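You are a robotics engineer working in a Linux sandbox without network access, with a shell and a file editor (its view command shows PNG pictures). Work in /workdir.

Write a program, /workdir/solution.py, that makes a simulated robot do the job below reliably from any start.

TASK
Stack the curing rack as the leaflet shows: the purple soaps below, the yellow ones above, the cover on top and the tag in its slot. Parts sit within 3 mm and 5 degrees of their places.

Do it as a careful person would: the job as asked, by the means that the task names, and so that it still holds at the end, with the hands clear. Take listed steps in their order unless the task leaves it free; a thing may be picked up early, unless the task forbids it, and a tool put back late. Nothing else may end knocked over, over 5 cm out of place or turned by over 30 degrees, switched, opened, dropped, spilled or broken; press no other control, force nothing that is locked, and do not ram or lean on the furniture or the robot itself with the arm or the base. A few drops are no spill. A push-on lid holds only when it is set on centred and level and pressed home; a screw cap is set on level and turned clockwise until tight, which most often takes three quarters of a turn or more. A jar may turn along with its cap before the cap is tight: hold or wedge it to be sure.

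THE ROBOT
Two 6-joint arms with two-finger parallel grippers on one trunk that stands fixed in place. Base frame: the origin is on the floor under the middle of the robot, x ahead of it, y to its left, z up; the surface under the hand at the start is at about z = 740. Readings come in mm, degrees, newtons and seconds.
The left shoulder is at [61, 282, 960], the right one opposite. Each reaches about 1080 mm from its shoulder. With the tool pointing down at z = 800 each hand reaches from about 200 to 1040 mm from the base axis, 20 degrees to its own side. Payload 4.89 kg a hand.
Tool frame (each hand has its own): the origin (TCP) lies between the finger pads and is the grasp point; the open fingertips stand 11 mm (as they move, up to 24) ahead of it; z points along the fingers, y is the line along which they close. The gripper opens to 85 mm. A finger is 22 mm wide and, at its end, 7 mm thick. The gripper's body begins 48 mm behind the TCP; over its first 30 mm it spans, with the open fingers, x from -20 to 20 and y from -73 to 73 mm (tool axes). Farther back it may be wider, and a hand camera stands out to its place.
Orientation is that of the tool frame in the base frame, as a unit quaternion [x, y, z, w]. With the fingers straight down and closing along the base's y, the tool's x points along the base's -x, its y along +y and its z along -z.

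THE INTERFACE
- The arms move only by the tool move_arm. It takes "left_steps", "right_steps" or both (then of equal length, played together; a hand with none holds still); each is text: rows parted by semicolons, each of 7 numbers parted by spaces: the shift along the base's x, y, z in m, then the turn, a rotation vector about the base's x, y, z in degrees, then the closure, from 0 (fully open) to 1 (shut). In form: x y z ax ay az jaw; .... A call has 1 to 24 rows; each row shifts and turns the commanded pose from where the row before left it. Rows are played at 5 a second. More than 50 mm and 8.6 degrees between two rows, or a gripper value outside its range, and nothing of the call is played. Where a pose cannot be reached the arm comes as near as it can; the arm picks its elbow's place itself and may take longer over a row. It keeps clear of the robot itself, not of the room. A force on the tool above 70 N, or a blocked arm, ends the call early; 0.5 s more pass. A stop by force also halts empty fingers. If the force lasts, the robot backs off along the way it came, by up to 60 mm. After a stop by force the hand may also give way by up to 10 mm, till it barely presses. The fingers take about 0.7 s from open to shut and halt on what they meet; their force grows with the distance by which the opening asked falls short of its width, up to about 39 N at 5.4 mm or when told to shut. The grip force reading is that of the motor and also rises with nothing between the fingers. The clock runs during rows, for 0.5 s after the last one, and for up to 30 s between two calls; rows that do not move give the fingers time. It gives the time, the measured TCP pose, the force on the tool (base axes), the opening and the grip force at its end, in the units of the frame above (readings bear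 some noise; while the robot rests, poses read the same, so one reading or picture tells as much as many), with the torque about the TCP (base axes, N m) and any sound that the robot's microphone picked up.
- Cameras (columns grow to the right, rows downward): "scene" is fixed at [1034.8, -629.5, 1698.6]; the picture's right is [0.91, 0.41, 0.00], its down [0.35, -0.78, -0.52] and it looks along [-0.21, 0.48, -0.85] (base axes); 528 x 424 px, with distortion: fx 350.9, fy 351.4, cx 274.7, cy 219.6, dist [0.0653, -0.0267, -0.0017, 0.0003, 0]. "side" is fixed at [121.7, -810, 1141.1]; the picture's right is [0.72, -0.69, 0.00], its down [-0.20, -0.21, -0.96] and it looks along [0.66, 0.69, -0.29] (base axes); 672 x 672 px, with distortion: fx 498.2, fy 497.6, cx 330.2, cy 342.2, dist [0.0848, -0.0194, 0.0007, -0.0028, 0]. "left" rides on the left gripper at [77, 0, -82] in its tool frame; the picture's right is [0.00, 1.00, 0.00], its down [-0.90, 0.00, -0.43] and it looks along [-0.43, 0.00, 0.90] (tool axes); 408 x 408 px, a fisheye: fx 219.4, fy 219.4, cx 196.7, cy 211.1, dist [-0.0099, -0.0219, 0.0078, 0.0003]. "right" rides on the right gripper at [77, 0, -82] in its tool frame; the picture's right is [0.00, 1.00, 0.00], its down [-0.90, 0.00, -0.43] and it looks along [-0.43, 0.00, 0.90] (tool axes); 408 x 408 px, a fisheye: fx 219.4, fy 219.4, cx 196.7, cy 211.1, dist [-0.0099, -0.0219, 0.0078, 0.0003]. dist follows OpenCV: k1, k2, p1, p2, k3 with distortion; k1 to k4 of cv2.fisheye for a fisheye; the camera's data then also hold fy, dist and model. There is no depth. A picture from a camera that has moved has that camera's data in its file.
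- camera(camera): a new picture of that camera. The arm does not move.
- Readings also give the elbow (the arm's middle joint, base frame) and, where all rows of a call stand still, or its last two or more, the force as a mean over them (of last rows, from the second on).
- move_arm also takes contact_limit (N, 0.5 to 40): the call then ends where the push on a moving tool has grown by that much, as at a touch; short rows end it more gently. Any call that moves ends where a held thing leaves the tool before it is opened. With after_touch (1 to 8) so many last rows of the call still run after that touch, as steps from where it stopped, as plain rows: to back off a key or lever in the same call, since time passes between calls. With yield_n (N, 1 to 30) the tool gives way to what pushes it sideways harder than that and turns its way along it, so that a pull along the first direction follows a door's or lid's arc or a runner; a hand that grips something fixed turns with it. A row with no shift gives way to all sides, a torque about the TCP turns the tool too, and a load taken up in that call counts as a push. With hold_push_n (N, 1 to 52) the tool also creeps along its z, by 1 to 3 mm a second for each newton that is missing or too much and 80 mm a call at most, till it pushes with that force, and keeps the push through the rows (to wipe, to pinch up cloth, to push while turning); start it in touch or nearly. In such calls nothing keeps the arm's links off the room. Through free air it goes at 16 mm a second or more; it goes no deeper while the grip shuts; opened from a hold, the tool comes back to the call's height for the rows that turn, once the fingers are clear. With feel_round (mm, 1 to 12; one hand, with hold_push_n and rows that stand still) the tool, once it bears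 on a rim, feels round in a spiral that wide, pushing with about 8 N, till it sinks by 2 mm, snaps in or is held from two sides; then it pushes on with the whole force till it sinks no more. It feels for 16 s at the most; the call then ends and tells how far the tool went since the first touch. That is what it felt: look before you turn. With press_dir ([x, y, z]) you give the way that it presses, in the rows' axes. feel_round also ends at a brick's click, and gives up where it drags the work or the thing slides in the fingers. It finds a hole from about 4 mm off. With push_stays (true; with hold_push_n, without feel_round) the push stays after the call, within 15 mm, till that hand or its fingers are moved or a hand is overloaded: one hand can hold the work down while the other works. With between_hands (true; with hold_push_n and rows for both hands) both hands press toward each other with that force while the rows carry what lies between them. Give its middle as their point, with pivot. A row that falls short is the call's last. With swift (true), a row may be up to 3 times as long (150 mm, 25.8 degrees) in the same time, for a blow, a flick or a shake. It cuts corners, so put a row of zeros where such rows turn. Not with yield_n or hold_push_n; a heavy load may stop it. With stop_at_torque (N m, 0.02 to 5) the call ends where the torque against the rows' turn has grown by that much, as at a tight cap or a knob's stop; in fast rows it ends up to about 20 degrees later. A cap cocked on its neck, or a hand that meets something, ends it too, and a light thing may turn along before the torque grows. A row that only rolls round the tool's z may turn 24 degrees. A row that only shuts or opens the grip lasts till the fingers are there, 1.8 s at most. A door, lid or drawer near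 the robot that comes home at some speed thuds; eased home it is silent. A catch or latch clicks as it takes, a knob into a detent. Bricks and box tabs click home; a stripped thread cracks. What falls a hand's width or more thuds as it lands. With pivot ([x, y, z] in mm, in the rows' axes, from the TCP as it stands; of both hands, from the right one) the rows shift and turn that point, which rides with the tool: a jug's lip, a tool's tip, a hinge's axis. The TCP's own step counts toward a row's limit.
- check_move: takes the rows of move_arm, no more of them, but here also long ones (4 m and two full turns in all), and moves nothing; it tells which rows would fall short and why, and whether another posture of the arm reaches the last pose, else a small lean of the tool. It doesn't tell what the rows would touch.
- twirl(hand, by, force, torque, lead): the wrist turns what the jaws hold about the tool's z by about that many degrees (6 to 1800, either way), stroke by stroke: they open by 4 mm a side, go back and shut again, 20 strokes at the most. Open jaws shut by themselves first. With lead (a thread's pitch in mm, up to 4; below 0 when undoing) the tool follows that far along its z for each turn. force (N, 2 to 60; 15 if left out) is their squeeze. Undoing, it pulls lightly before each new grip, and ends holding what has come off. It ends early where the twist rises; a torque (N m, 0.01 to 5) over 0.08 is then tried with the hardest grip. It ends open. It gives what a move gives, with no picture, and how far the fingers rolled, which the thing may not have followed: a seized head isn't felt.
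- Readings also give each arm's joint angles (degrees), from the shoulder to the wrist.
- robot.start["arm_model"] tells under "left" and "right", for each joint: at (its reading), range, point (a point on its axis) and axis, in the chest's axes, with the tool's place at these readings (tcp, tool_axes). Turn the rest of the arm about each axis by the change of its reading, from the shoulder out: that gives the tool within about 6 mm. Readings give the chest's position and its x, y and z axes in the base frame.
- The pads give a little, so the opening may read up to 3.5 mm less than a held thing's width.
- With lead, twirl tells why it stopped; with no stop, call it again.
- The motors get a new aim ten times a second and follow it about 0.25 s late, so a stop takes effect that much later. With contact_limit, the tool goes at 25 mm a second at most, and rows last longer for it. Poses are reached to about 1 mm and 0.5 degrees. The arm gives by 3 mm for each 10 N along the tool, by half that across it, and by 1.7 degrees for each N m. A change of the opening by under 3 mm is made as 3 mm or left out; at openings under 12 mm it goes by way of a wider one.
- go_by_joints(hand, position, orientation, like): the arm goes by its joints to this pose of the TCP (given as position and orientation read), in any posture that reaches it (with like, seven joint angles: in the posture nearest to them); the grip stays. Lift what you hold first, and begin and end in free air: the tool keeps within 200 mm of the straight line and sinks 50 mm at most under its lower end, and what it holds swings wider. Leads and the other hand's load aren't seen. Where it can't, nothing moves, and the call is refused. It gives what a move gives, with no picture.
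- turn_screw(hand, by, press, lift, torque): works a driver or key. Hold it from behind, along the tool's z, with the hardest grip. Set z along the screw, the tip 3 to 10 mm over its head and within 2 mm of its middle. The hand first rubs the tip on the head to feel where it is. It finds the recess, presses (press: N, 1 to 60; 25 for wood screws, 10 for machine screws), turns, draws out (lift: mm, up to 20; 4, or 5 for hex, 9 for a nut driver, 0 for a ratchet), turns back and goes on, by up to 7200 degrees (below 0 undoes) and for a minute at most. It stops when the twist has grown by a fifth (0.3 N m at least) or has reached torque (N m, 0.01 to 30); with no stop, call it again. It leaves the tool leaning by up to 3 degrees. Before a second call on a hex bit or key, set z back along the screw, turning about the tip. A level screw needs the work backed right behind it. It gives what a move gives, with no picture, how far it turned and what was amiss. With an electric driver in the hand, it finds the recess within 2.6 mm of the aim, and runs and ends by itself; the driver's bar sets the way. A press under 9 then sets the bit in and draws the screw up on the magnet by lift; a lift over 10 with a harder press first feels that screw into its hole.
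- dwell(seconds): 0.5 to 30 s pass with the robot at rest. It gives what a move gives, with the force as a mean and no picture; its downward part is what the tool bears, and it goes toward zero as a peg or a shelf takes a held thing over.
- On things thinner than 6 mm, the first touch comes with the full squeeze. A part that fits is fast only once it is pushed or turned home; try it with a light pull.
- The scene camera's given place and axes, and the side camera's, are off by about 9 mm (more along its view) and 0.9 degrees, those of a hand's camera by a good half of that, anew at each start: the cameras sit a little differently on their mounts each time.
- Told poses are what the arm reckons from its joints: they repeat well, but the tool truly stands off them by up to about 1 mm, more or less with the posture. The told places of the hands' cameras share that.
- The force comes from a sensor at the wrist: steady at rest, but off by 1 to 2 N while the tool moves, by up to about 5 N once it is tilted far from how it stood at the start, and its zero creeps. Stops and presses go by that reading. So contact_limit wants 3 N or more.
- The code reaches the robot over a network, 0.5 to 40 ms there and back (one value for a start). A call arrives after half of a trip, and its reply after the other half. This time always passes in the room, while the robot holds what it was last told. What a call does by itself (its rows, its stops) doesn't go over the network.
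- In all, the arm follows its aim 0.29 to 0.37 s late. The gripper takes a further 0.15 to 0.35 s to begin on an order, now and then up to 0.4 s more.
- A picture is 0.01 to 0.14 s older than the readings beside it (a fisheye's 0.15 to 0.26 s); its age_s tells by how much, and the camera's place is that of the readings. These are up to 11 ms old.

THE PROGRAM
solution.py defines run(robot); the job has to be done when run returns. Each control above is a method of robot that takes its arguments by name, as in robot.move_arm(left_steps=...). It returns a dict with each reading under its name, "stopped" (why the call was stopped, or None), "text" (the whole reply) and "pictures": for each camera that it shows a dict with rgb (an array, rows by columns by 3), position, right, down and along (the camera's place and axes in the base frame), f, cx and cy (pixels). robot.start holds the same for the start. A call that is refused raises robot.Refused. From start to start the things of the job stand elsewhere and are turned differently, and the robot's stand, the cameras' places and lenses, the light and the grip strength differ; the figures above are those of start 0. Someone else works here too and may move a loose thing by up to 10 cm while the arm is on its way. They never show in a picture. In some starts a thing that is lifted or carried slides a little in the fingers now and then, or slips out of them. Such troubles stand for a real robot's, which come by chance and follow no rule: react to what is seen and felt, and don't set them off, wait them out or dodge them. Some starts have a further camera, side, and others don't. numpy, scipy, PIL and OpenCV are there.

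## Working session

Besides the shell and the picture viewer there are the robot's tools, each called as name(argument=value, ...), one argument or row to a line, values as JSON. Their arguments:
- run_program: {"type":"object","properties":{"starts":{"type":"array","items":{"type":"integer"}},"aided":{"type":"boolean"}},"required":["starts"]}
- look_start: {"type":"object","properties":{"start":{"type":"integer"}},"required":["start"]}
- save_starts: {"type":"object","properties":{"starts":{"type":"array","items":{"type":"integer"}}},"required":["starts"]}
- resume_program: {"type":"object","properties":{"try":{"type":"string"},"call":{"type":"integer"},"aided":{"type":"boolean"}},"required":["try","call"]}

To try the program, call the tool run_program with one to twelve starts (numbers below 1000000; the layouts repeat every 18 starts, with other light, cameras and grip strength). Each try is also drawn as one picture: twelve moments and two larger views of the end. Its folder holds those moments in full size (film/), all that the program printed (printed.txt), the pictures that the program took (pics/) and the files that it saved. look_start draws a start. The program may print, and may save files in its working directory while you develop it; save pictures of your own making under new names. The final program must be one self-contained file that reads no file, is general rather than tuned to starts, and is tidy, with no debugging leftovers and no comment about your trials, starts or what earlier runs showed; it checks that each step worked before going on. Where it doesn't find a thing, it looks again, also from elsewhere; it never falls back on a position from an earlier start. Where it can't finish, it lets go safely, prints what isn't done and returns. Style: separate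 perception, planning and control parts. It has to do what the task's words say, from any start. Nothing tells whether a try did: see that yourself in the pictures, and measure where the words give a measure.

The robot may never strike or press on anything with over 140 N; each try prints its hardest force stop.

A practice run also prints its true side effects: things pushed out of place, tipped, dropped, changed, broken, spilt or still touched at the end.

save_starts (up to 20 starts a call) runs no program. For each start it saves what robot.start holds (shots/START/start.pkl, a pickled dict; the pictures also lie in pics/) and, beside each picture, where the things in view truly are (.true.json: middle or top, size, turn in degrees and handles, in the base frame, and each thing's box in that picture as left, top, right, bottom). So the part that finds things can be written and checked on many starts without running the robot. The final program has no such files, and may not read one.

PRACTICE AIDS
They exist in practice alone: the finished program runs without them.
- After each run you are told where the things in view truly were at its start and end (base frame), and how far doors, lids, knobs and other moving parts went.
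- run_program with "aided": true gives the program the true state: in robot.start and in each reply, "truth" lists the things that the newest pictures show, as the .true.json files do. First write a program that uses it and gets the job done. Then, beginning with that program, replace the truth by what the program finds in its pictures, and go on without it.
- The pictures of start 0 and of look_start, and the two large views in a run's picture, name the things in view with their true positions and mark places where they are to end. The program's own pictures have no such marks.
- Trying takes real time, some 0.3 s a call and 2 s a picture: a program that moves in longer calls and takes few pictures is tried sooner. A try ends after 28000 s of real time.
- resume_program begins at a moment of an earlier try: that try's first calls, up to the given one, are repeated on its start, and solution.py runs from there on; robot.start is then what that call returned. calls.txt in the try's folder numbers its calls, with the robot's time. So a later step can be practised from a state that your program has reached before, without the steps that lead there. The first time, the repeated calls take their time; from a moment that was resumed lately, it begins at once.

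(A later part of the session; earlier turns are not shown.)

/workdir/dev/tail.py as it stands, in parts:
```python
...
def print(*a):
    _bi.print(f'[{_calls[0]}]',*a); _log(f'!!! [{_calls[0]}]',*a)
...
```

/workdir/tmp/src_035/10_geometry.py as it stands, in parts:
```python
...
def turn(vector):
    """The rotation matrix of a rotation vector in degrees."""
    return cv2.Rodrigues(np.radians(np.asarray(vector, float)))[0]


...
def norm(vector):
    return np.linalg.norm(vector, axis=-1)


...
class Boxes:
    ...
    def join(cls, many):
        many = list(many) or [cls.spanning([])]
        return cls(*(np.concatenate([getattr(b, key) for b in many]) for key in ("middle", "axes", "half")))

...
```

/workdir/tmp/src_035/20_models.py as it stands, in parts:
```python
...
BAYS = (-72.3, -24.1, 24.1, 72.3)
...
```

run_program(
  starts=[200,201,202,203,204,205,206,207,208],
)

```text
start 200: the program ran to its end; ended at 1186 s after 509 calls; force stops 0; side effects: none; picture: runs/035_start200/film.png
truly, at the start (base frame, mm): curing rack base middle [588.0, 474.0, 766.0], turned -45.0 degrees; fresh lavender soap middle [436.0, 576.0, 778.0], turned -42.0 degrees; rack post middle [433.0, 454.0, 795.0], turned -45.0 degrees; fresh lavender soap middle [242.0, 603.0, 762.0], turned -174.0 degrees; rack post middle [395.0, 493.0, 795.0], turned -45.0 degrees; fresh lavender soap middle [411.0, 654.0, 762.0], turned -139.0 degrees; rack post middle [356.0, 532.0, 795.0], turned -45.0 degrees; fresh lavender soap middle [309.0, 762.0, 762.0], turned 156.0 degrees; rack post middle [317.0, 571.0, 795.0], turned -45.0 degrees; fresh lemongrass soap middle [689.0, 320.0, 778.0], turned -42.0 degrees; rack post middle [567.0, 319.0, 795.0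], turned -45.0 degrees; fresh lemongrass soap middle [732.0, 278.0, 778.0], turned -47.0 degrees; rack post middle [606.0, 280.0, 795.0], turned -45.0 degrees; fresh lemongrass soap middle [701.0, 117.0, 761.0], turned -135.0 degrees; rack post middle [645.0, 241.0, 795.0], turned -45.0 degrees; fresh lemongrass soap middle [839.0, 221.0, 762.0], turned -139.0 degrees
truly, at the end (base frame, mm): curing rack base middle [588.0, 474.0, 766.0], turned -45.0 degrees; fresh lavender soap middle [538.0, 526.0, 800.0], turned -45.0 degrees; rack post middle [468.0, 520.0, 818.0], turned -48.0 degrees; fresh lavender soap middle [640.0, 422.0, 800.0], turned -45.0 degrees; rack post middle [467.0, 520.0, 912.0], turned -27.0 degrees; fresh lavender soap middle [572.0, 490.0, 800.0], turned -45.0 degrees; rack post middle [545.0, 596.0, 912.0], turned -60.0 degrees; fresh lavender soap middle [606.0, 457.0, 800.0], turned -46.0 degrees; rack post middle [711.0, 428.0, 912.0], turned -76.0 degrees; fresh lemongrass soap middle [606.0, 457.0, 894.0], turned 134.0 degrees; rack post middle [633.0, 352.0, 818.0], turned -46.0 degrees; fresh lemongrass soap middle [640.0, 423.0, 894.0], turned -45.0 degrees; rack post middle [710.0, 428.0, 818.0], turned -30.0 degrees; fresh lemongrass soap middle [572.0, 491.0, 894.0], turned 135.0 degrees; rack post middle [544.0, 595.0, 818.0], turned -15.0 degrees; fresh lemongrass soap middle [538.0, 525.0, 894.0], turned 135.0 degrees
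[509] The rack is stacked.

start 201: the program ran to its end; ended at 1276 s after 526 calls; force stops 0; side effects: none; picture: runs/035_start201/film.png
truly, at the start (base frame, mm): curing rack base middle [854.0, -65.0, 766.0], turned -90.0 degrees; fresh lavender soap middle [794.0, 105.0, 762.0], turned 179.0 degrees; rack post middle [730.0, 30.0, 795.0], turned -90.0 degrees; fresh lavender soap middle [818.0, 175.0, 778.0], turned -92.0 degrees; rack post middle [730.0, 85.0, 795.0], turned -90.0 degrees; fresh lavender soap middle [818.0, 235.0, 778.0], turned -89.0 degrees; rack post middle [730.0, 140.0, 795.0], turned -90.0 degrees; fresh lavender soap middle [833.0, 373.0, 761.0], turned 90.0 degrees; rack post middle [730.0, 195.0, 795.0], turned -90.0 degrees; fresh lemongrass soap middle [818.0, -245.0, 778.0], turned -87.0 degrees; rack post middle [730.0, -160.0, 795.0], turned -90.0 degrees; fresh lemongrass soap middle [691.0, -427.0, 762.0], turned -178.0 degrees; rack post middle [730.0, -215.0, 795.0], turned -90.0 degrees; fresh lemongrass soap middle [830.0, -330.0, 762.0], turned 179.0 degrees; rack post middle [730.0, -270.0, 795.0], turned -90.0 degrees; fresh lemongrass soap middle [834.0, -460.0, 762.0], turned -91.0 degrees
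truly, at the end (base frame, mm): curing rack base middle [854.0, -65.0, 766.0], turned -90.0 degrees; fresh lavender soap middle [856.0, -89.0, 800.0], turned 90.0 degrees; rack post middle [801.0, 53.0, 818.0], turned -75.0 degrees; fresh lavender soap middle [855.0, 8.0, 800.0], turned -90.0 degrees; rack post middle [909.0, 53.0, 818.0], turned -119.0 degrees; fresh lavender soap middle [855.0, -40.0, 800.0], turned -90.0 degrees; rack post middle [801.0, 54.0, 912.0], turned -75.0 degrees; fresh lavender soap middle [855.0, -137.0, 800.0], turned 91.0 degrees; rack post middle [909.0, 53.0, 912.0], turned -91.0 degrees; fresh lemongrass soap middle [854.0, -138.0, 894.0], turned -90.0 degrees; rack post middle [801.0, -183.0, 818.0], turned -105.0 degrees; fresh lemongrass soap middle [854.0, 7.0, 894.0], turned -91.0 degrees; rack post middle [909.0, -183.0, 818.0], turned -75.0 degrees; fresh lemongrass soap middle [854.0, -90.0, 894.0], turned -90.0 degrees; rack post middle [800.0, -182.0, 912.0], turned -106.0 degrees; fresh lemongrass soap middle [855.0, -42.0, 894.0], turned -90.0 degrees
[526] The rack is stacked.

start 202: the program ran to its end; ended at 1330 s after 539 calls; force stops 0; side effects: none; picture: runs/035_start202/film.png
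truly, at the start (base frame, mm): curing rack base middle [738.0, -21.0, 766.0], turned -82.0 degrees; fresh lavender soap middle [594.0, 353.0, 762.0], turned 177.0 degrees; rack post middle [630.0, 80.0, 795.0], turned -90.0 degrees; fresh lavender soap middle [718.0, 225.0, 778.0], turned -92.0 degrees; rack post middle [630.0, 135.0, 795.0], turned -90.0 degrees; fresh lavender soap middle [718.0, 285.0, 778.0], turned -89.0 degrees; rack post middle [630.0, 190.0, 795.0], turned -90.0 degrees; fresh lavender soap middle [718.0, 345.0, 778.0], turned -93.0 degrees; rack post middle [630.0, 245.0, 795.0], turned -90.0 degrees; fresh lemongrass soap middle [718.0, -195.0, 778.0], turned -87.0 degrees; rack post middle [630.0, -110.0, 795.0], turned -90.0 degrees; fresh lemongrass soap middle [719.0, -242.0, 762.0], turned 170.0 degrees; rack post middle [630.0, -165.0, 795.0], turned -90.0 degrees; fresh lemongrass soap middle [718.0, -315.0, 778.0], turned -89.0 degrees; rack post middle [630.0, -220.0, 795.0], turned -90.0 degrees; fresh lemongrass soap middle [667.0, -407.0, 762.0], turned -72.0 degrees
truly, at the end (base frame, mm): curing rack base middle [738.0, -21.0, 766.0], turned -82.0 degrees; fresh lavender soap middle [750.0, -92.0, 800.0], turned 99.0 degrees; rack post middle [668.0, 89.0, 818.0], turned -97.0 degrees; fresh lavender soap middle [728.0, 51.0, 800.0], turned -82.0 degrees; rack post middle [776.0, 104.0, 818.0], turned -67.0 degrees; fresh lavender soap middle [743.0, -44.0, 800.0], turned -82.0 degrees; rack post middle [668.0, 89.0, 912.0], turned -111.0 degrees; fresh lavender soap middle [736.0, 3.0, 800.0], turned -82.0 degrees; rack post middle [776.0, 104.0, 912.0], turned -97.0 degrees; fresh lemongrass soap middle [741.0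, -45.0, 894.0], turned -82.0 degrees; rack post middle [702.0, -145.0, 818.0], turned -96.0 degrees; fresh lemongrass soap middle [735.0, 3.0, 894.0], turned -82.0 degrees; rack post middle [809.0, -129.0, 818.0], turned -112.0 degrees; fresh lemongrass soap middle [749.0, -91.0, 894.0], turned -82.0 degrees; rack post middle [701.0, -145.0, 912.0], turned -112.0 degrees; fresh lemongrass soap middle [729.0, 51.0, 894.0], turned -82.0 degrees
[539] The rack is stacked.

start 203: the program ran to its end; ended at 1530 s after 594 calls; force stops 0; side effects: none; picture: runs/035_start203/film.png
truly, at the start (base frame, mm): curing rack base middle [854.0, -65.0, 766.0], turned -90.0 degrees; fresh lavender soap middle [707.0, 301.0, 762.0], turned -168.0 degrees; rack post middle [730.0, 30.0, 795.0], turned -90.0 degrees; fresh lavender soap middle [851.0, 139.0, 762.0], turned -179.0 degrees; rack post middle [730.0, 85.0, 795.0], turned -90.0 degrees; fresh lavender soap middle [805.0, 245.0, 762.0], turned -179.0 degrees; rack post middle [730.0, 140.0, 795.0], turned -90.0 degrees; fresh lavender soap middle [832.0, 333.0, 762.0], turned 73.0 degrees; rack post middle [730.0, 195.0, 795.0], turned -90.0 degrees; fresh lemongrass soap middle [725.0, -417.0, 762.0], turned -179.0 degrees; rack post middle [730.0, -160.0, 795.0], turned -90.0 degrees; fresh lemongrass soap middle [815.0, -267.0, 762.0], turned -179.0 degrees; rack post middle [730.0, -215.0, 795.0], turned -90.0 degrees; fresh lemongrass soap middle [794.0, -377.0, 762.0], turned -179.0 degrees; rack post middle [730.0, -270.0, 795.0], turned -90.0 degrees; fresh lemongrass soap middle [821.0, -463.0, 762.0], turned -179.0 degrees
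truly, at the end (base frame, mm): curing rack base middle [854.0, -65.0, 766.0], turned -90.0 degrees; fresh lavender soap middle [856.0, -42.0, 800.0], turned 90.0 degrees; rack post middle [801.0, 53.0, 818.0], turned -76.0 degrees; fresh lavender soap middle [856.0, -89.0, 800.0], turned 91.0 degrees; rack post middle [909.0, 53.0, 818.0], turned -121.0 degrees; fresh lavender soap middle [856.0, 6.0, 800.0], turned 90.0 degrees; rack post middle [801.0, 53.0, 912.0], turned -76.0 degrees; fresh lavender soap middle [856.0, -138.0, 800.0], turned -90.0 degrees; rack post middle [910.0, 52.0, 912.0], turned -92.0 degrees; fresh lemongrass soap middle [856.0, -137.0, 894.0], turned -90.0 degrees; rack post middle [801.0, -183.0, 818.0], turned -91.0 degrees; fresh lemongrass soap middle [856.0, 7.0, 894.0], turned -90.0 degrees; rack post middle [909.0, -184.0, 818.0], turned -76.0 degrees; fresh lemongrass soap middle [856.0, -88.0, 894.0], turned -90.0 degrees; rack post middle [801.0, -183.0, 912.0], turned -106.0 degrees; fresh lemongrass soap middle [857.0, -41.0, 894.0], turned -90.0 degrees
[594] The rack is stacked.

start 204: the program ran to its end; ended at 1468 s after 580 calls; force stops 0; side effects: none; picture: runs/035_start204/film.png
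truly, at the start (base frame, mm): curing rack base middle [856.0, -16.0, 766.0], turned -92.0 degrees; fresh lavender soap middle [737.0, 316.0, 762.0], turned -147.0 degrees; rack post middle [735.0, 83.0, 795.0], turned -92.0 degrees; fresh lavender soap middle [844.0, 165.0, 762.0], turned 177.0 degrees; rack post middle [737.0, 138.0, 795.0], turned -92.0 degrees; fresh lavender soap middle [832.0, 274.0, 762.0], turned 177.0 degrees; rack post middle [738.0, 193.0, 795.0], turned -92.0 degrees; fresh lavender soap middle [824.0, 398.0, 762.0], turned 104.0 degrees; rack post middle [740.0, 248.0, 795.0], turned -92.0 degrees; fresh lemongrass soap middle [814.0, -195.0, 778.0], turned -89.0 degrees; rack post middle [728.0, -107.0, 795.0], turned -92.0 degrees; fresh lemongrass soap middle [812.0, -255.0, 778.0], turned -94.0 degrees; rack post middle [727.0, -162.0, 795.0], turned -92.0 degrees; fresh lemongrass soap middle [698.0, -370.0, 762.0], turned -160.0 degrees; rack post middle [725.0, -217.0, 795.0], turned -92.0 degrees; fresh lemongrass soap middle [838.0, -377.0, 762.0], turned 177.0 degrees
truly, at the end (base frame, mm): curing rack base middle [856.0, -16.0, 766.0], turned -92.0 degrees; fresh lavender soap middle [860.0, 57.0, 800.0], turned 88.0 degrees; rack post middle [806.0, 103.0, 818.0], turned -77.0 degrees; fresh lavender soap middle [858.0, 9.0, 800.0], turned 88.0 degrees; rack post middle [914.0, 100.0, 818.0], turned -121.0 degrees; fresh lavender soap middle [857.0, -39.0, 800.0], turned 88.0 degrees; rack post middle [807.0, 103.0, 912.0], turned -77.0 degrees; fresh lavender soap middle [855.0, -89.0, 800.0], turned 88.0 degrees; rack post middle [915.0, 100.0, 912.0], turned -107.0 degrees; fresh lemongrass soap middle [857.0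, -41.0, 894.0], turned -92.0 degrees; rack post middle [799.0, -133.0, 818.0], turned -108.0 degrees; fresh lemongrass soap middle [855.0, -89.0, 894.0], turned -92.0 degrees; rack post middle [906.0, -136.0, 818.0], turned -62.0 degrees; fresh lemongrass soap middle [861.0, 55.0, 894.0], turned -92.0 degrees; rack post middle [799.0, -133.0, 912.0], turned -108.0 degrees; fresh lemongrass soap middle [858.0, 8.0, 894.0], turned -92.0 degrees
[580] The rack is stacked.

start 205: the program ran to its end; ended at 1412 s after 569 calls; force stops 0; side effects: none; picture: runs/035_start205/film.png
truly, at the start (base frame, mm): curing rack base middle [754.0, 35.0, 766.0], turned -90.0 degrees; fresh lavender soap middle [721.0, 197.0, 778.0], turned -99.0 degrees; rack post middle [630.0, 130.0, 795.0], turned -90.0 degrees; fresh lavender soap middle [715.0, 262.0, 762.0], turned -174.0 degrees; rack post middle [630.0, 185.0, 795.0], turned -90.0 degrees; fresh lavender soap middle [718.0, 335.0, 778.0], turned -89.0 degrees; rack post middle [630.0, 240.0, 795.0], turned -90.0 degrees; fresh lavender soap middle [743.0, 438.0, 762.0], turned 102.0 degrees; rack post middle [630.0, 295.0, 795.0], turned -90.0 degrees; fresh lemongrass soap middle [677.0, -327.0, 762.0], turned -174.0 degrees; rack post middle [630.0, -60.0, 795.0], turned -90.0 degrees; fresh lemongrass soap middle [701.0, -185.0, 762.0], turned -174.0 degrees; rack post middle [630.0, -115.0, 795.0], turned -90.0 degrees; fresh lemongrass soap middle [585.0, -314.0, 761.0], turned -180.0 degrees; rack post middle [630.0, -170.0, 795.0], turned -90.0 degrees; fresh lemongrass soap middle [729.0, -399.0, 761.0], turned -90.0 degrees
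truly, at the end (base frame, mm): curing rack base middle [754.0, 35.0, 766.0], turned -90.0 degrees; fresh lavender soap middle [756.0, 60.0, 800.0], turned -90.0 degrees; rack post middle [701.0, 154.0, 818.0], turned -90.0 degrees; fresh lavender soap middle [755.0, 11.0, 800.0], turned -90.0 degrees; rack post middle [809.0, 154.0, 818.0], turned -75.0 degrees; fresh lavender soap middle [754.0, 108.0, 800.0], turned -90.0 degrees; rack post middle [702.0, 154.0, 912.0], turned -75.0 degrees; fresh lavender soap middle [755.0, -37.0, 800.0], turned -90.0 degrees; rack post middle [810.0, 155.0, 912.0], turned -104.0 degrees; fresh lemongrass soap middle [756.0, 60.0, 894.0], turned -90.0 degrees; rack post middle [701.0, -82.0, 818.0], turned -90.0 degrees; fresh lemongrass soap middle [755.0, 109.0, 894.0], turned -90.0 degrees; rack post middle [809.0, -82.0, 818.0], turned -105.0 degrees; fresh lemongrass soap middle [756.0, 12.0, 894.0], turned -90.0 degrees; rack post middle [702.0, -81.0, 912.0], turned -90.0 degrees; fresh lemongrass soap middle [757.0, -37.0, 894.0], turned -90.0 degrees
[569] The rack is stacked.

start 206: the program ran to its end; ended at 1409 s after 548 calls; force stops 0; side effects: none; picture: runs/035_start206/film.png
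truly, at the start (base frame, mm): curing rack base middle [804.0, -15.0, 766.0], turned -90.0 degrees; fresh lavender soap middle [628.0, 37.0, 759.0], turned -180.0 degrees; rack post middle [680.0, 80.0, 795.0], turned -90.0 degrees; fresh lavender soap middle [771.0, 204.0, 762.0], turned -177.0 degrees; rack post middle [680.0, 135.0, 795.0], turned -90.0 degrees; fresh lavender soap middle [768.0, 285.0, 778.0], turned -89.0 degrees; rack post middle [680.0, 190.0, 795.0], turned -90.0 degrees; fresh lavender soap middle [769.0, 376.0, 762.0], turned 91.0 degrees; rack post middle [680.0, 245.0, 795.0], turned -90.0 degrees; fresh lemongrass soap middle [765.0, -178.0, 762.0], turned -177.0 degrees; rack post middle [680.0, -110.0, 795.0], turned -90.0 degrees; fresh lemongrass soap middle [628.0, -346.0, 760.0], turned -180.0 degrees; rack post middle [680.0, -165.0, 795.0], turned -90.0 degrees; fresh lemongrass soap middle [751.0, -261.0, 762.0], turned -177.0 degrees; rack post middle [680.0, -220.0, 795.0], turned -90.0 degrees; fresh lemongrass soap middle [710.0, -399.0, 762.0], turned -158.0 degrees
truly, at the end (base frame, mm): curing rack base middle [804.0, -15.0, 766.0], turned -90.0 degrees; fresh lavender soap middle [804.0, 8.0, 800.0], turned -90.0 degrees; rack post middle [751.0, 102.0, 818.0], turned -90.0 degrees; fresh lavender soap middle [804.0, -39.0, 800.0], turned 89.0 degrees; rack post middle [859.0, 102.0, 818.0], turned -75.0 degrees; fresh lavender soap middle [805.0, 57.0, 800.0], turned -90.0 degrees; rack post middle [859.0, 101.0, 912.0], turned -120.0 degrees; fresh lavender soap middle [804.0, -88.0, 800.0], turned -90.0 degrees; rack post middle [859.0, -135.0, 912.0], turned -119.0 degrees; fresh lemongrass soap middle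 [805.0, 56.0, 894.0], turned -90.0 degrees; rack post middle [751.0, -134.0, 818.0], turned -105.0 degrees; fresh lemongrass soap middle [804.0, -40.0, 894.0], turned -90.0 degrees; rack post middle [859.0, -134.0, 818.0], turned -106.0 degrees; fresh lemongrass soap middle [804.0, 7.0, 894.0], turned -90.0 degrees; rack post middle [751.0, 101.0, 912.0], turned -90.0 degrees; fresh lemongrass soap middle [804.0, -89.0, 894.0], turned -90.0 degrees
[548] The rack is stacked.

start 207: the program ran to its end; ended at 1382 s after 552 calls; force stops 0; side effects: none; picture: runs/035_start207/film.png
truly, at the start (base frame, mm): curing rack base middle [838.0, -28.0, 766.0], turned -90.0 degrees; fresh lavender soap middle [781.0, 260.0, 762.0], turned 176.0 degrees; rack post middle [714.0, 68.0, 795.0], turned -90.0 degrees; fresh lavender soap middle [753.0, 412.0, 760.0], turned 90.0 degrees; rack post middle [714.0, 123.0, 795.0], turned -90.0 degrees; fresh lavender soap middle [822.0, 405.0, 762.0], turned 90.0 degrees; rack post middle [715.0, 178.0, 795.0], turned -90.0 degrees; fresh lavender soap middle [804.0, 332.0, 778.0], turned -93.0 degrees; rack post middle [715.0, 233.0, 795.0], turned -90.0 degrees; fresh lemongrass soap middle [800.0, -208.0, 778.0], turned -87.0 degrees; rack post middle [713.0, -122.0, 795.0], turned -90.0 degrees; fresh lemongrass soap middle [800.0, -268.0, 778.0], turned -92.0 degrees; rack post middle [712.0, -177.0, 795.0], turned -90.0 degrees; fresh lemongrass soap middle [745.0, -446.0, 762.0], turned -95.0 degrees; rack post middle [712.0, -232.0, 795.0], turned -90.0 degrees; fresh lemongrass soap middle [728.0, -358.0, 762.0], turned 176.0 degrees
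truly, at the end (base frame, mm): curing rack base middle [838.0, -28.0, 766.0], turned -90.0 degrees; fresh lavender soap middle [838.0, -51.0, 800.0], turned 90.0 degrees; rack post middle [785.0, 91.0, 818.0], turned -76.0 degrees; fresh lavender soap middle [839.0, -3.0, 800.0], turned 90.0 degrees; rack post middle [894.0, 90.0, 818.0], turned -121.0 degrees; fresh lavender soap middle [837.0, -100.0, 800.0], turned -90.0 degrees; rack post middle [785.0, 91.0, 912.0], turned -76.0 degrees; fresh lavender soap middle [838.0, 45.0, 800.0], turned -90.0 degrees; rack post middle [893.0, 89.0, 912.0], turned -106.0 degrees; fresh lemongrass soap middle [838.0, -52.0, 894.0], turned -90.0 degrees; rack post middle [783.0, -145.0, 818.0], turned -107.0 degrees; fresh lemongrass soap middle [837.0, -100.0, 894.0], turned -91.0 degrees; rack post middle [891.0, -146.0, 818.0], turned -61.0 degrees; fresh lemongrass soap middle [837.0, -4.0, 894.0], turned -91.0 degrees; rack post middle [782.0, -145.0, 912.0], turned -106.0 degrees; fresh lemongrass soap middle [837.0, 43.0, 894.0], turned -90.0 degrees
[552] The rack is stacked.

start 208: the program ran to its end; ended at 1402 s after 566 calls; force stops 0; side effects: none; picture: runs/035_start208/film.png
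truly, at the start (base frame, mm): curing rack base middle [804.0, 35.0, 766.0], turned -90.0 degrees; fresh lavender soap middle [652.0, 393.0, 762.0], turned -166.0 degrees; rack post middle [680.0, 130.0, 795.0], turned -90.0 degrees; fresh lavender soap middle [794.0, 254.0, 762.0], turned -178.0 degrees; rack post middle [680.0, 185.0, 795.0], turned -90.0 degrees; fresh lavender soap middle [768.0, 335.0, 778.0], turned -89.0 degrees; rack post middle [680.0, 240.0, 795.0], turned -90.0 degrees; fresh lavender soap middle [792.0, 429.0, 762.0], turned 99.0 degrees; rack post middle [680.0, 295.0, 795.0], turned -90.0 degrees; fresh lemongrass soap middle [768.0, -145.0, 778.0], turned -87.0 degrees; rack post middle [680.0, -60.0, 795.0], turned -90.0 degrees; fresh lemongrass soap middle [734.0, -231.0, 762.0], turned -178.0 degrees; rack post middle [680.0, -115.0, 795.0], turned -90.0 degrees; fresh lemongrass soap middle [666.0, -343.0, 762.0], turned 175.0 degrees; rack post middle [680.0, -170.0, 795.0], turned -90.0 degrees; fresh lemongrass soap middle [768.0, -376.0, 762.0], turned -86.0 degrees
truly, at the end (base frame, mm): curing rack base middle [804.0, 35.0, 766.0], turned -90.0 degrees; fresh lavender soap middle [805.0, 58.0, 800.0], turned 90.0 degrees; rack post middle [859.0, 152.0, 818.0], turned -90.0 degrees; fresh lavender soap middle [806.0, 10.0, 800.0], turned 90.0 degrees; rack post middle [751.0, 152.0, 818.0], turned -74.0 degrees; fresh lavender soap middle [805.0, 107.0, 800.0], turned -90.0 degrees; rack post middle [750.0, 152.0, 912.0], turned -74.0 degrees; fresh lavender soap middle [805.0, -38.0, 800.0], turned -90.0 degrees; rack post middle [858.0, 152.0, 912.0], turned -105.0 degrees; fresh lemongrass soap middle [804.0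, -38.0, 894.0], turned -90.0 degrees; rack post middle [751.0, -84.0, 818.0], turned -89.0 degrees; fresh lemongrass soap middle [804.0, 10.0, 894.0], turned -90.0 degrees; rack post middle [859.0, -84.0, 818.0], turned -105.0 degrees; fresh lemongrass soap middle [804.0, 106.0, 894.0], turned -90.0 degrees; rack post middle [751.0, -84.0, 912.0], turned -106.0 degrees; fresh lemongrass soap middle [803.0, 58.0, 894.0], turned -90.0 degrees
[566] The rack is stacked.
```

```bash
cd /workdir && for r in runs/035_*; do echo "== $r $(grep -c False $r/log.txt) failed lowers"; grep -E "SLID|!!!|stop|sound|gone" $r/log.txt | sed -E 's/ +/ /g' | cut -c1-130; done; ls runs/035_start200 | grep -v pkl; ls runs/035_start200/film
```

```text
== runs/035_start200 0 failed lowers
 v47 hand purple soap: e0.77 c0.88 n159 SLID [0.43 0. 2.46] [-0. 0.35 0. ]
 v92 hand yellow soap: e0.82 c0.85 n142 SLID [-0.85 -0. 1.11] [0. 2.55 0. ]
 v102 hand yellow soap: e0.96 c0.84 n99 SLID [-1.22 0. 4.23] [ 0. -0.05 0. ]
 v112 hand post: e0.89 c0.98 n72 SLID [-1.13 -0. 2.72] [-0. -0.15 0. ]
 gone? v134 tag [545. 431. 784.] n328 l0.29
!!! [509] The rack is stacked.
== runs/035_start201 1 failed lowers
 v36 hand purple soap: e0.87 c0.88 n122 SLID [-0.86 -0. -0.48] [0. 1.25 0. ]
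 v41 hand purple soap: e0.69 c0.97 n146 SLID [-2.05 -0. 1.33] [ 0.81 1.05 -0.56]
 v49 hand purple soap: e0.89 c0.69 n155 SLID [1.43 0. 1.19] [ 0. -0.58 0. ]
 v93 hand yellow soap: e0.88 c0.54 n152 SLID [-0.55 0. 2.31] [ 0. -1.4 0. ]
 v99 hand yellow soap: e0.97 c0.78 n87 SLID [-0.98 -0. 2.16] [ 0. -1.88 0. ]
 gone? v130 tag [792. -62. 785.] n324 l0.33
!!! [526] The rack is stacked.
== runs/035_start202 2 failed lowers
 v43 hand purple soap: e0.80 c0.92 n126 SLID [1.32 0. 0.86] [ 0. -0.26 0. ]
 v85 hand yellow soap: e0.89 c0.84 n131 SLID [-0.02 0. 0.31] [ 1.54 -0.22 0.15]
 v104 hand yellow soap: e0.94 c0.83 n124 SLID [0.88 0. 0.48] [ 1.49 0.17 -0.29]
 v131 hand cover: e0.90 c1.00 n434 SLID [-1.83 -0. -0.42] [ 0. -0.25 -0. ]
 gone? v134 tag [676. -28. 785.] n325 l0.25
!!! [539] The rack is stacked.
== runs/035_start203 0 failed lowers
 v55 hand purple soap: e0.79 c0.62 n101 SLID [ 0.62 -0. 1.45] [ 0. -0.01 -0. ]
 v88 hand yellow soap: e0.96 c0.77 n96 SLID [-1.42 -0. -0.67] [-0. 0.01 0. ]
 v93 hand yellow soap: e0.64 c0.66 n152 SLID [1.38 0. 0.19] [-0. 2.65 0. ]
 v102 hand yellow soap: e0.87 c0.92 n87 SLID [3.07 0. 0.49] [ 0. -0.49 -0. ]
 v122 hand post: e0.86 c0.93 n88 SLID [-2.8 0. 1.7] [-0. -0.05 -0. ]
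 gone? v143 tag [794. -65. 785.] n326 l0.15
!!! [594] The rack is stacked.
== runs/035_start204 1 failed lowers
 v99 hand yellow soap: e0.92 c0.75 n91 SLID [-1.24 -0. -0.77] [ 0. 0.02 -0. ]
 v104 hand yellow soap: e0.92 c0.83 n159 SLID [-1.05 -0. -1.65] [-0. 0.3 0. ]
 v135 hand cover: e0.62 c0.92 n493 SLID [ 0.86 -0. 1.06] [-0. -0.05 -0. ]
!!! [580] The rack is stacked.
== runs/035_start205 0 failed lowers
 gone? v83 yellow soap [ 678. -326. 762.] n164 l0.44
 v85 hand yellow soap: e0.60 c0.80 n151 SLID [2.19 0. 2.45] [ 0. -0.22 0. ]
 gone? v139 tag [695. 37. 785.] n318 l0.33
!!! [569] The rack is stacked.
== runs/035_start206 0 failed lowers
 v36 hand purple soap: e0.77 c0.89 n153 SLID [-4.44 -0. 1.44] [-0. -0.46 0. ]
 v49 hand purple soap: e0.76 c0.82 n157 SLID [3.6 0. 3.13] [-0. -0.22 -0. ]
 v87 hand yellow soap: e0.78 c0.81 n157 SLID [ 2.69 -0. 1.57] [-0. -1.67 0. ]
 v92 hand yellow soap: e0.92 c0.70 n79 SLID [-4.11 -0. 1.26] [-0. 0.06 0. ]
 v100 hand yellow soap: e0.84 c0.88 n105 SLID [ 3.63 0. -0.26] [ 0. 0.01 -0. ]
 v108 hand post: e0.82 c0.94 n85 SLID [-0.08 -0. 1.62] [-0. -0.18 -0. ]
 gone? v134 tag [742. -18. 784.] n324 l0.42
!!! [548] The rack is stacked.
== runs/035_start207 0 failed lowers
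 gone? v34 tray [942. 267. 749.] n105 l0.47
 gone? v50 post [714. 233. 795.] n154 l0.42
 v99 hand yellow soap: e0.91 c0.79 n82 SLID [ 0.58 -0. 1.07] [ 0. -0.61 0. ]
 gone? v134 tag [775. -26. 784.] n322 l0.18
!!! [552] The rack is stacked.
== runs/035_start208 0 failed lowers
 v44 hand purple soap: e0.90 c0.89 n166 SLID [ 2.1 0. -0.21] [-0. -2. -0.]
 v52 hand purple soap: e0.96 c0.79 n160 SLID [-1.44 -0. 0.57] [ 0. 0.4 -0. ]
 v93 hand yellow soap: e0.76 c0.71 n93 SLID [-3.06 -0. -1.01] [0. 0.04 0. ]
 v98 hand yellow soap: e0.79 c0.69 n81 SLID [-3.49 -0. -0.72] [-0. 0.04 -0. ]
 v103 hand yellow soap: e0.71 c0.82 n101 SLID [1.75 0. 1.52] [0. 0.02 0. ]
 v107 hand yellow soap: e0.82 c0.59 n125 SLID [-0.36 -0. 1.84] [ 0. -0.72 0. ]
 gone? v137 tag [744. 33. 785.] n324 l0.23
!!! [566] The rack is stacked.
calls.txt
film
film.png
log.txt
pics
printed.txt
solution.py
00_0s.png
01_31s.png
02_109s.png
03_145s.png
04_216s.png
05_274s.png
06_388s.png
07_484s.png
08_679s.png
09_838s.png
10_1092s.png
11_1186s.png
```

View /workdir/runs/035_start206/film.png

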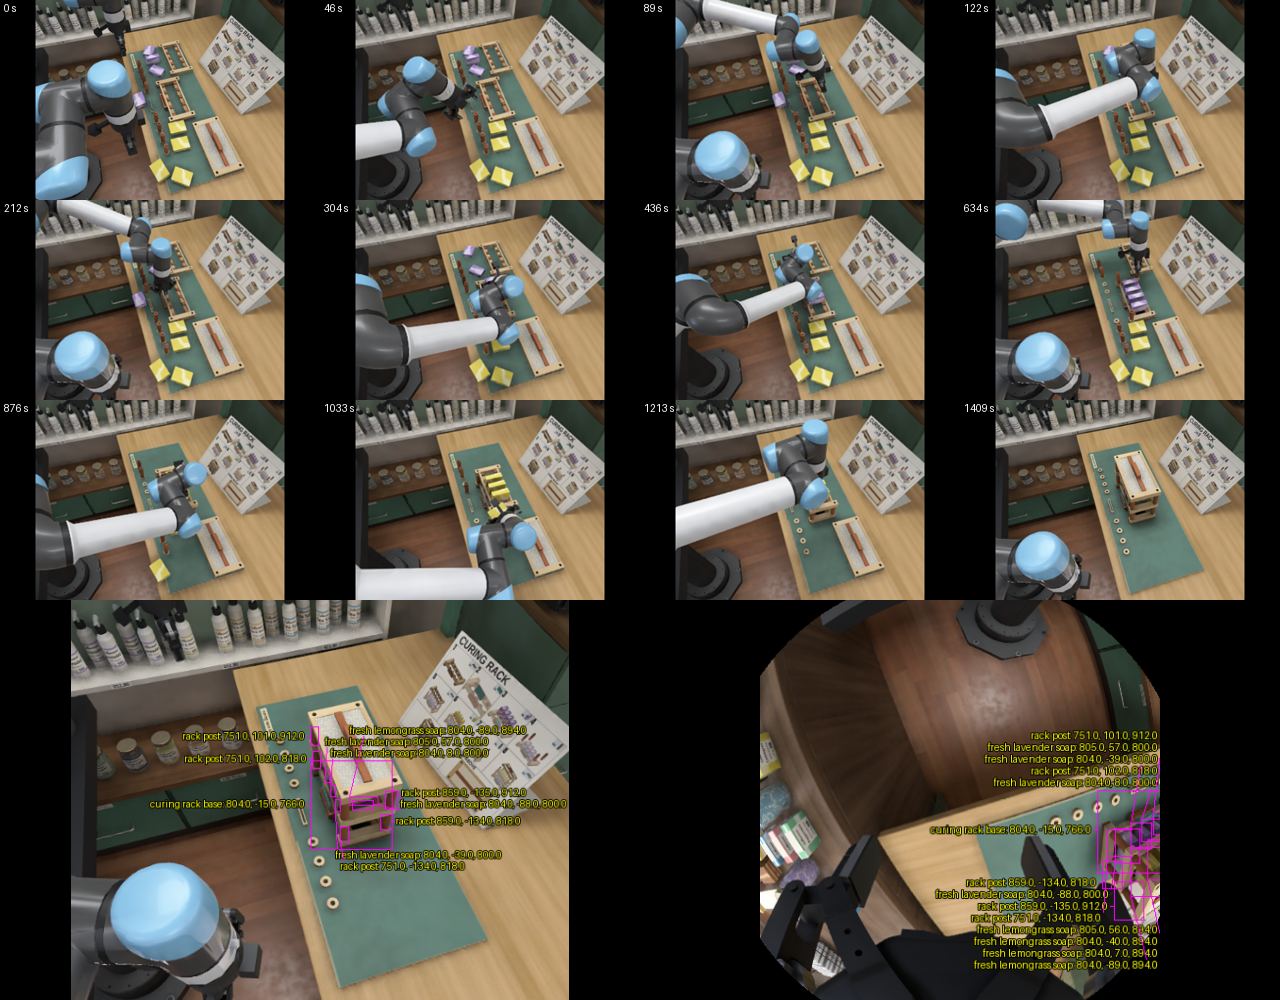

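```bash
cd /workdir && cat > dev/t55.py <<'E'
exec(open('dev/env.py').read())
import glob,re
T={200:((588,474,-45),[(538,526),(640,422),(572,490),(606,457)],[(606,457),(640,423),(572,491),(538,525)]),
201:((854,-65,-90),[(856,-89),(855,8),(855,-40),(855,-137)],[(854,-138),(854,7),(854,-90),(855,-42)]),
202:((738,-21,-82),[(750,-92),(728,51),(743,-44),(736,3)],[(741,-45),(735,3),(749,-91),(729,51)]),
203:((854,-65,-90),[(856,-42),(856,-89),(856,6),(856,-138)],[(856,-137),(856,7),(856,-88),(857,-41)]),
204:((856,-16,-92),[(860,57),(858,9),(857,-39),(855,-89)],[(857,-41),(855,-89),(861,55),(858,8)]),
205:((754,35,-90),[(756,60),(755,11),(754,108),(755,-37)],[(756,60),(755,109),(756,12),(757,-37)]),
206:((804,-15,-90),[(804,8),(804,-39),(805,57),(804,-88)],[(805,56),(804,-40),(804,7),(804,-89)]),
207:((838,-28,-90),[(838,-51),(839,-3),(837,-100),(838,45)],[(838,-52),(837,-100),(837,-4),(837,43)]),
208:((804,35,-90),[(805,58),(806,10),(805,107),(805,-38)],[(804,-38),(804,10),(804,106),(803,58)])}
E=[]
for s,((x,y,t),P,Yl) in T.items():
    R=turn((t+90)*Z)[:2,:2]; c=np.array([x,y])+R@(1,0); out=[]
    for L in (P,Yl):
        l=sorted([R.T@(np.array(p)-c) for p in L],key=lambda v:v[1]); e=np.array([v-(0,b) for v,b in zip(l,BAYS)]); E.append(e); out.append(' '.join(f'{a:+.1f}/{b:+.1f}' for a,b in e))
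    print(s,'P',out[0],' Y',out[1])
E=np.array(E); print('purple mean/sd',E[::2].reshape(-1,2).mean(0),E[::2].reshape(-1,2).std(0),'yellow',E[1::2].reshape(-1,2).mean(0),E[1::2].reshape(-1,2).std(0),'max',norm(E).max())
E
python3 dev/t55.py; grep -v review runs/035_start206/log.txt | sed -n '60,130p' | sed -E 's/ +/ /g' | cut -c1-150
```

```text
200 P -1.0/-1.2 -0.3/-0.6 -1.0/-1.5 +0.4/-0.2  Y -0.3/-0.5 -0.3/-0.6 -0.3/-0.8 -0.3/-0.9
201 P +0.0/+0.3 +1.0/+0.1 +0.0/+0.9 +0.0/+0.7  Y -1.0/-0.7 -1.0/-0.9 +0.0/-1.1 -1.0/-0.3
202 P +1.0/+0.3 +0.8/+0.6 +0.4/-0.1 -0.9/+0.4  Y +0.2/+1.5 -1.4/-0.1 -0.6/+0.1 +0.1/+0.3
203 P +1.0/-0.7 +1.0/+0.1 +1.0/-1.1 +1.0/-1.3  Y +1.0/+0.3 +1.0/+1.1 +2.0/-0.1 +1.0/-0.3
204 P +0.5/-0.7 +0.8/+1.1 +0.1/+1.0 +0.4/+0.8  Y +0.5/-0.7 +0.9/-0.8 +0.2/-0.0 +1.5/-1.2
205 P +0.0/+0.3 +0.0/+0.1 +1.0/+0.9 -1.0/+0.7  Y +2.0/+0.3 +1.0/+1.1 +1.0/+0.9 +0.0/+1.7
206 P -1.0/-0.7 -1.0/+0.1 -1.0/-1.1 +0.0/-0.3  Y -1.0/-1.7 -1.0/-0.9 -1.0/-2.1 +0.0/-1.3
207 P -2.0/+0.3 -1.0/+1.1 +0.0/+0.9 -1.0/+0.7  Y -2.0/+0.3 -1.0/+0.1 -2.0/-0.1 -2.0/-1.3
208 P +0.0/-0.7 +1.0/-0.9 +0.0/-1.1 +0.0/-0.3  Y -1.0/-0.7 -1.0/-0.9 -2.0/-1.1 -1.0/-1.3
purple mean/sd [ 0.01 -0.03] [0.8  0.77] yellow [-0.24 -0.36] [1.09 0.87] max 2.385372088375311
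 v49 hand purple soap: e0.76 c0.82 n157 SLID [3.6 0. 3.13] [-0. -0.22 -0. ]
 v49 base: e0.87 c0.83 n463 [-0.44 -0.36 -0.15] [ 0. -0. -0.03]
 v50 purple soap: e0.90 c0.83 n157 [ 0.33 0.97 -1.09] [-0.04 -0.35 0.07]
 v50 purple soap: e0.93 c0.83 n157 [ 0.43 1.07 -1.36] [-0.07 -0.85 0.1 ]
 v50 purple soap: e0.94 c0.83 n157 [ 0.35 1.02 -1.17] [-0.2 -0.42 0.18]
 v50 hand purple soap: e0.69 c0.81 n157 
 v50 base: e0.90 c0.92 n312 [ 0.28 0.56 -0.11] [ 0. 0. -0.06]
 lower [0. 0. 0.] True at [-0.1 0.71 -0.5 ] [1.4 0.9 0.2] w 80.1
 v51 purple soap: e0.89 c0.85 n178 [-1.25 0.03 -0.42] [0.09 0.15 0.07]
move [188] t592 post [680. 79. 797.] lower post 3 right 20.0 [-0.01 0.01 -1. ] [ 0. 0. -1.] cpu12
 v52 post: e0.86 c0.94 n132 [-1.79 -0. -0.05] [ 0.01 -0.03 -0. ]
 v53 post: e0.72 c0.96 n133 [ 0.18 -0.21 -0.04] [ 0.01 -0.02 -0. ]
 v54 post: e0.91 c0.98 n87 [-1.59 -0.74 2.5 ] [-0. -0.06 -0. ]
 v54 hand post: e0.64 c0.96 n84 
 v54 base: e0.77 c0.80 n561 [-0.52 -0.22 -0.06] [ 0. -0. 0.02]
 v55 post: e0.89 c0.95 n87 [-1.49 -0.77 2.31] [ 0.01 -0.04 0. ]
 v55 hand post: e0.69 c0.92 n87 
 v55 base: e0.79 c0.83 n416 [ 0.33 -0.05 -0.03] [ 0. -0. -0.07]
 lower [0. 0. 0.] True at [ 0.24 -0.09 2.72] [-0.4 -0.3 0.8] w 19.5
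 v56 post: e0.89 c0.96 n131 [ 0.69 0.01 -0.13] [-0.12 0.05 -0. ]
move [208] t658 post [ 679. -111. 795.] lower post 4 right 20.0 [-0. -0. -1.] [ 0. 0. -1.] cpu11
 v57 post: e0.89 c0.97 n131 [ 0.29 -0.02 -0.03] [-0. 0. -0.]
 v58 post: e0.94 c0.96 n134 [ 0.48 0.03 -0.04] [ 0. 0. -0.]
 v59 post: e0.69 c0.87 n87 [-0.08 -0.68 0.06] [-0.05 0.06 -0. ]
 v59 hand post: e0.66 c0.86 n86 
 v59 base: e0.89 c0.84 n468 [-0.33 -0.25 0. ] [ 0. -0. -0.]
 v60 hand post: e0.79 c0.91 n86 
 v60 base: e0.90 c0.85 n366 [ 0.5 -0.06 0.01] [0. 0. 0.01]
 lower [0. 0. 0.] True at [-0.08 0.56 0.7 ] [ 1. -0.7 0.4] w 19.5
 v61 post: e0.91 c0.97 n131 [ 0.43 -0.4 -0.16] [-0.13 0.02 -0. ]
move [228] t716 post [679. 135. 795.] lower post 1 left 20.0 [-0. -0. -1.] [ 0. 0. -1.] cpu8
 v62 post: e0.93 c0.98 n133 [ 0.64 -0.3 -0.06] [-0.01 -0.02 0. ]
 v63 post: e0.91 c0.98 n135 [ 0.16 0.19 -0.07] [-0.02 0.01 -0. ]
 v64 hand post: e0.92 c0.91 n85 
 v64 base: e0.90 c0.71 n477 [ 0.01 0.64 -0. ] [-0. -0. 0.1]
 v65 hand post: e0.94 c0.88 n85 
 v65 base: e0.72 c0.88 n327 [ 0.37 -0.43 0.01] [0. 0. 0.11]
 lower [0. 0. 0.] True at [0.2 0.44 0.35] [0.2 1.2 1.1] w 19.5
 v66 post: e0.90 c0.98 n131 [ 0.15 0.02 -0.53] [-0. 0.02 0. ]
move [249] t779 post [ 679. -166. 795.] lower post 2 right 20.0 [ 0. -0. -1.] [ 0. 0. -1.] cpu6
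 v67 post: e0.95 c0.96 n132 [ 0.6 0.35 -0.03] [ 0.01 -0. 0. ]
 v68 post: e0.93 c0.96 n134 [ 0.02 0.1 -0.05] [0.01 0. 0. ]
 v69 post: e0.69 c0.86 n83 [-0.46 -0.5 0.03] [-0.04 0.01 -0. ]
 v69 hand post: e0.70 c0.87 n83 
 v69 base: e0.89 c0.56 n462 [-0.83 0.15 0.01] [ 0. -0. -0.13]
 v70 post: e0.69 c0.91 n87 [-0.67 -0.64 0.5 ] [-0.06 0.06 -0. ]
 v70 hand post: e0.66 c0.91 n86 
 v70 base: e0.88 c0.77 n369 [0.43 0.07 0.01] [ 0. 0. -0.05]
 lower [0. 0. 0.] True at [ 0.07 -0.01 0.37] [-0.2 -0.8 0.9] w 19.5
 v71 post: e0.95 c0.97 n132 [ 0.89 -0.63 -0.5 ] [-0.07 0.07 0. ]
move [276] t850 tray [907. 280. 749.] tray left 25.5 [-0. 0. -1.] [ 0. 0. -1.] cpu0
 v74 base: e0.79 c0.57 n425 [0.59 0.91 0.06] [ 0. -0. -0.02]
 v75 tray: e0.86 c0.95 n764 [0.5 0.26 0.11] [-0.05 -0.01 -0.02]
 v76 tray: e0.80 c0.95 n652 [-0.03 0.24 0.18] [-0.02 -0.03 -0.01]
 v77 hand tray: e0.84 c0.93 n519 
 v77 base: e0.77 c0.94 n155 [ 0.28 -0.01 0.02] [ 0. -0. 0.09]
 v78 hand tray: e0.82 c0.92 n523 
 v78 base: e0.88 c0.85 n148 [ 0.03 0.17 -0. ] [-0. 0. -0.01]
 lower [0. 0. 0.] True at [ 0.55 -0.48 1.41] [0.5 1. 0.6] w 25.5
 v79 tray: e0.84 c0.94 n705 [-0.33 -0.76 0.69] [-0.32 -0.26 -0.18]
move [301] t914 yellow soap [ 709. -400. 762.] yellow soap 1 right 80.0 [-0.43 -0.56 -0.71] [-0. 0.71 -0.71] cpu4
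 v80 yellow soap: e0.90 c0.82 n134 [ 0.68 -0.07 -0.18] [ 0. -0.01 -0.16]
 v81 yellow soap: e0.96 c0.82 n134 [ 0.31 -0.01 -0.19] [ 0.01 -0. 0.18]
 v82 yellow soap: e0.78 c0.76 n99 [ 0.61 0.49 -1.49] [ 0.02 0.03 -0.02]
 v82 yellow soap: e0.79 c0.77 n99 [ 0.46 0.49 -1.19] [ 0.02 0.87 -0.01]
 v82 yellow soap: e0.79 c0.76 n99 [ 0.45 0.57 -1.32] [0.21 0.06 0.07]
 v82 hand yellow soap: e0.40 c0.74 n99 
 v82 tray: e0.85 c0.93 n403 [-0.54 -1.34 -0.02] [ 0. 0. -0.23]
 v83 yellow soap: e0.81 c0.78 n101 [ 1.23 0.45 -1.89] [ 0.04 0.02 -0.05]
 v83 yellow soap: e0.82 c0.79 n101 [ 1.18 0.44 -1.75] [ 0.04 0.51 -0.05]
 v83 yellow soap: e0.82 c0.78 n100 [ 1.13 0.52 -1.74] [-0.11 0.06 -0.48]
```

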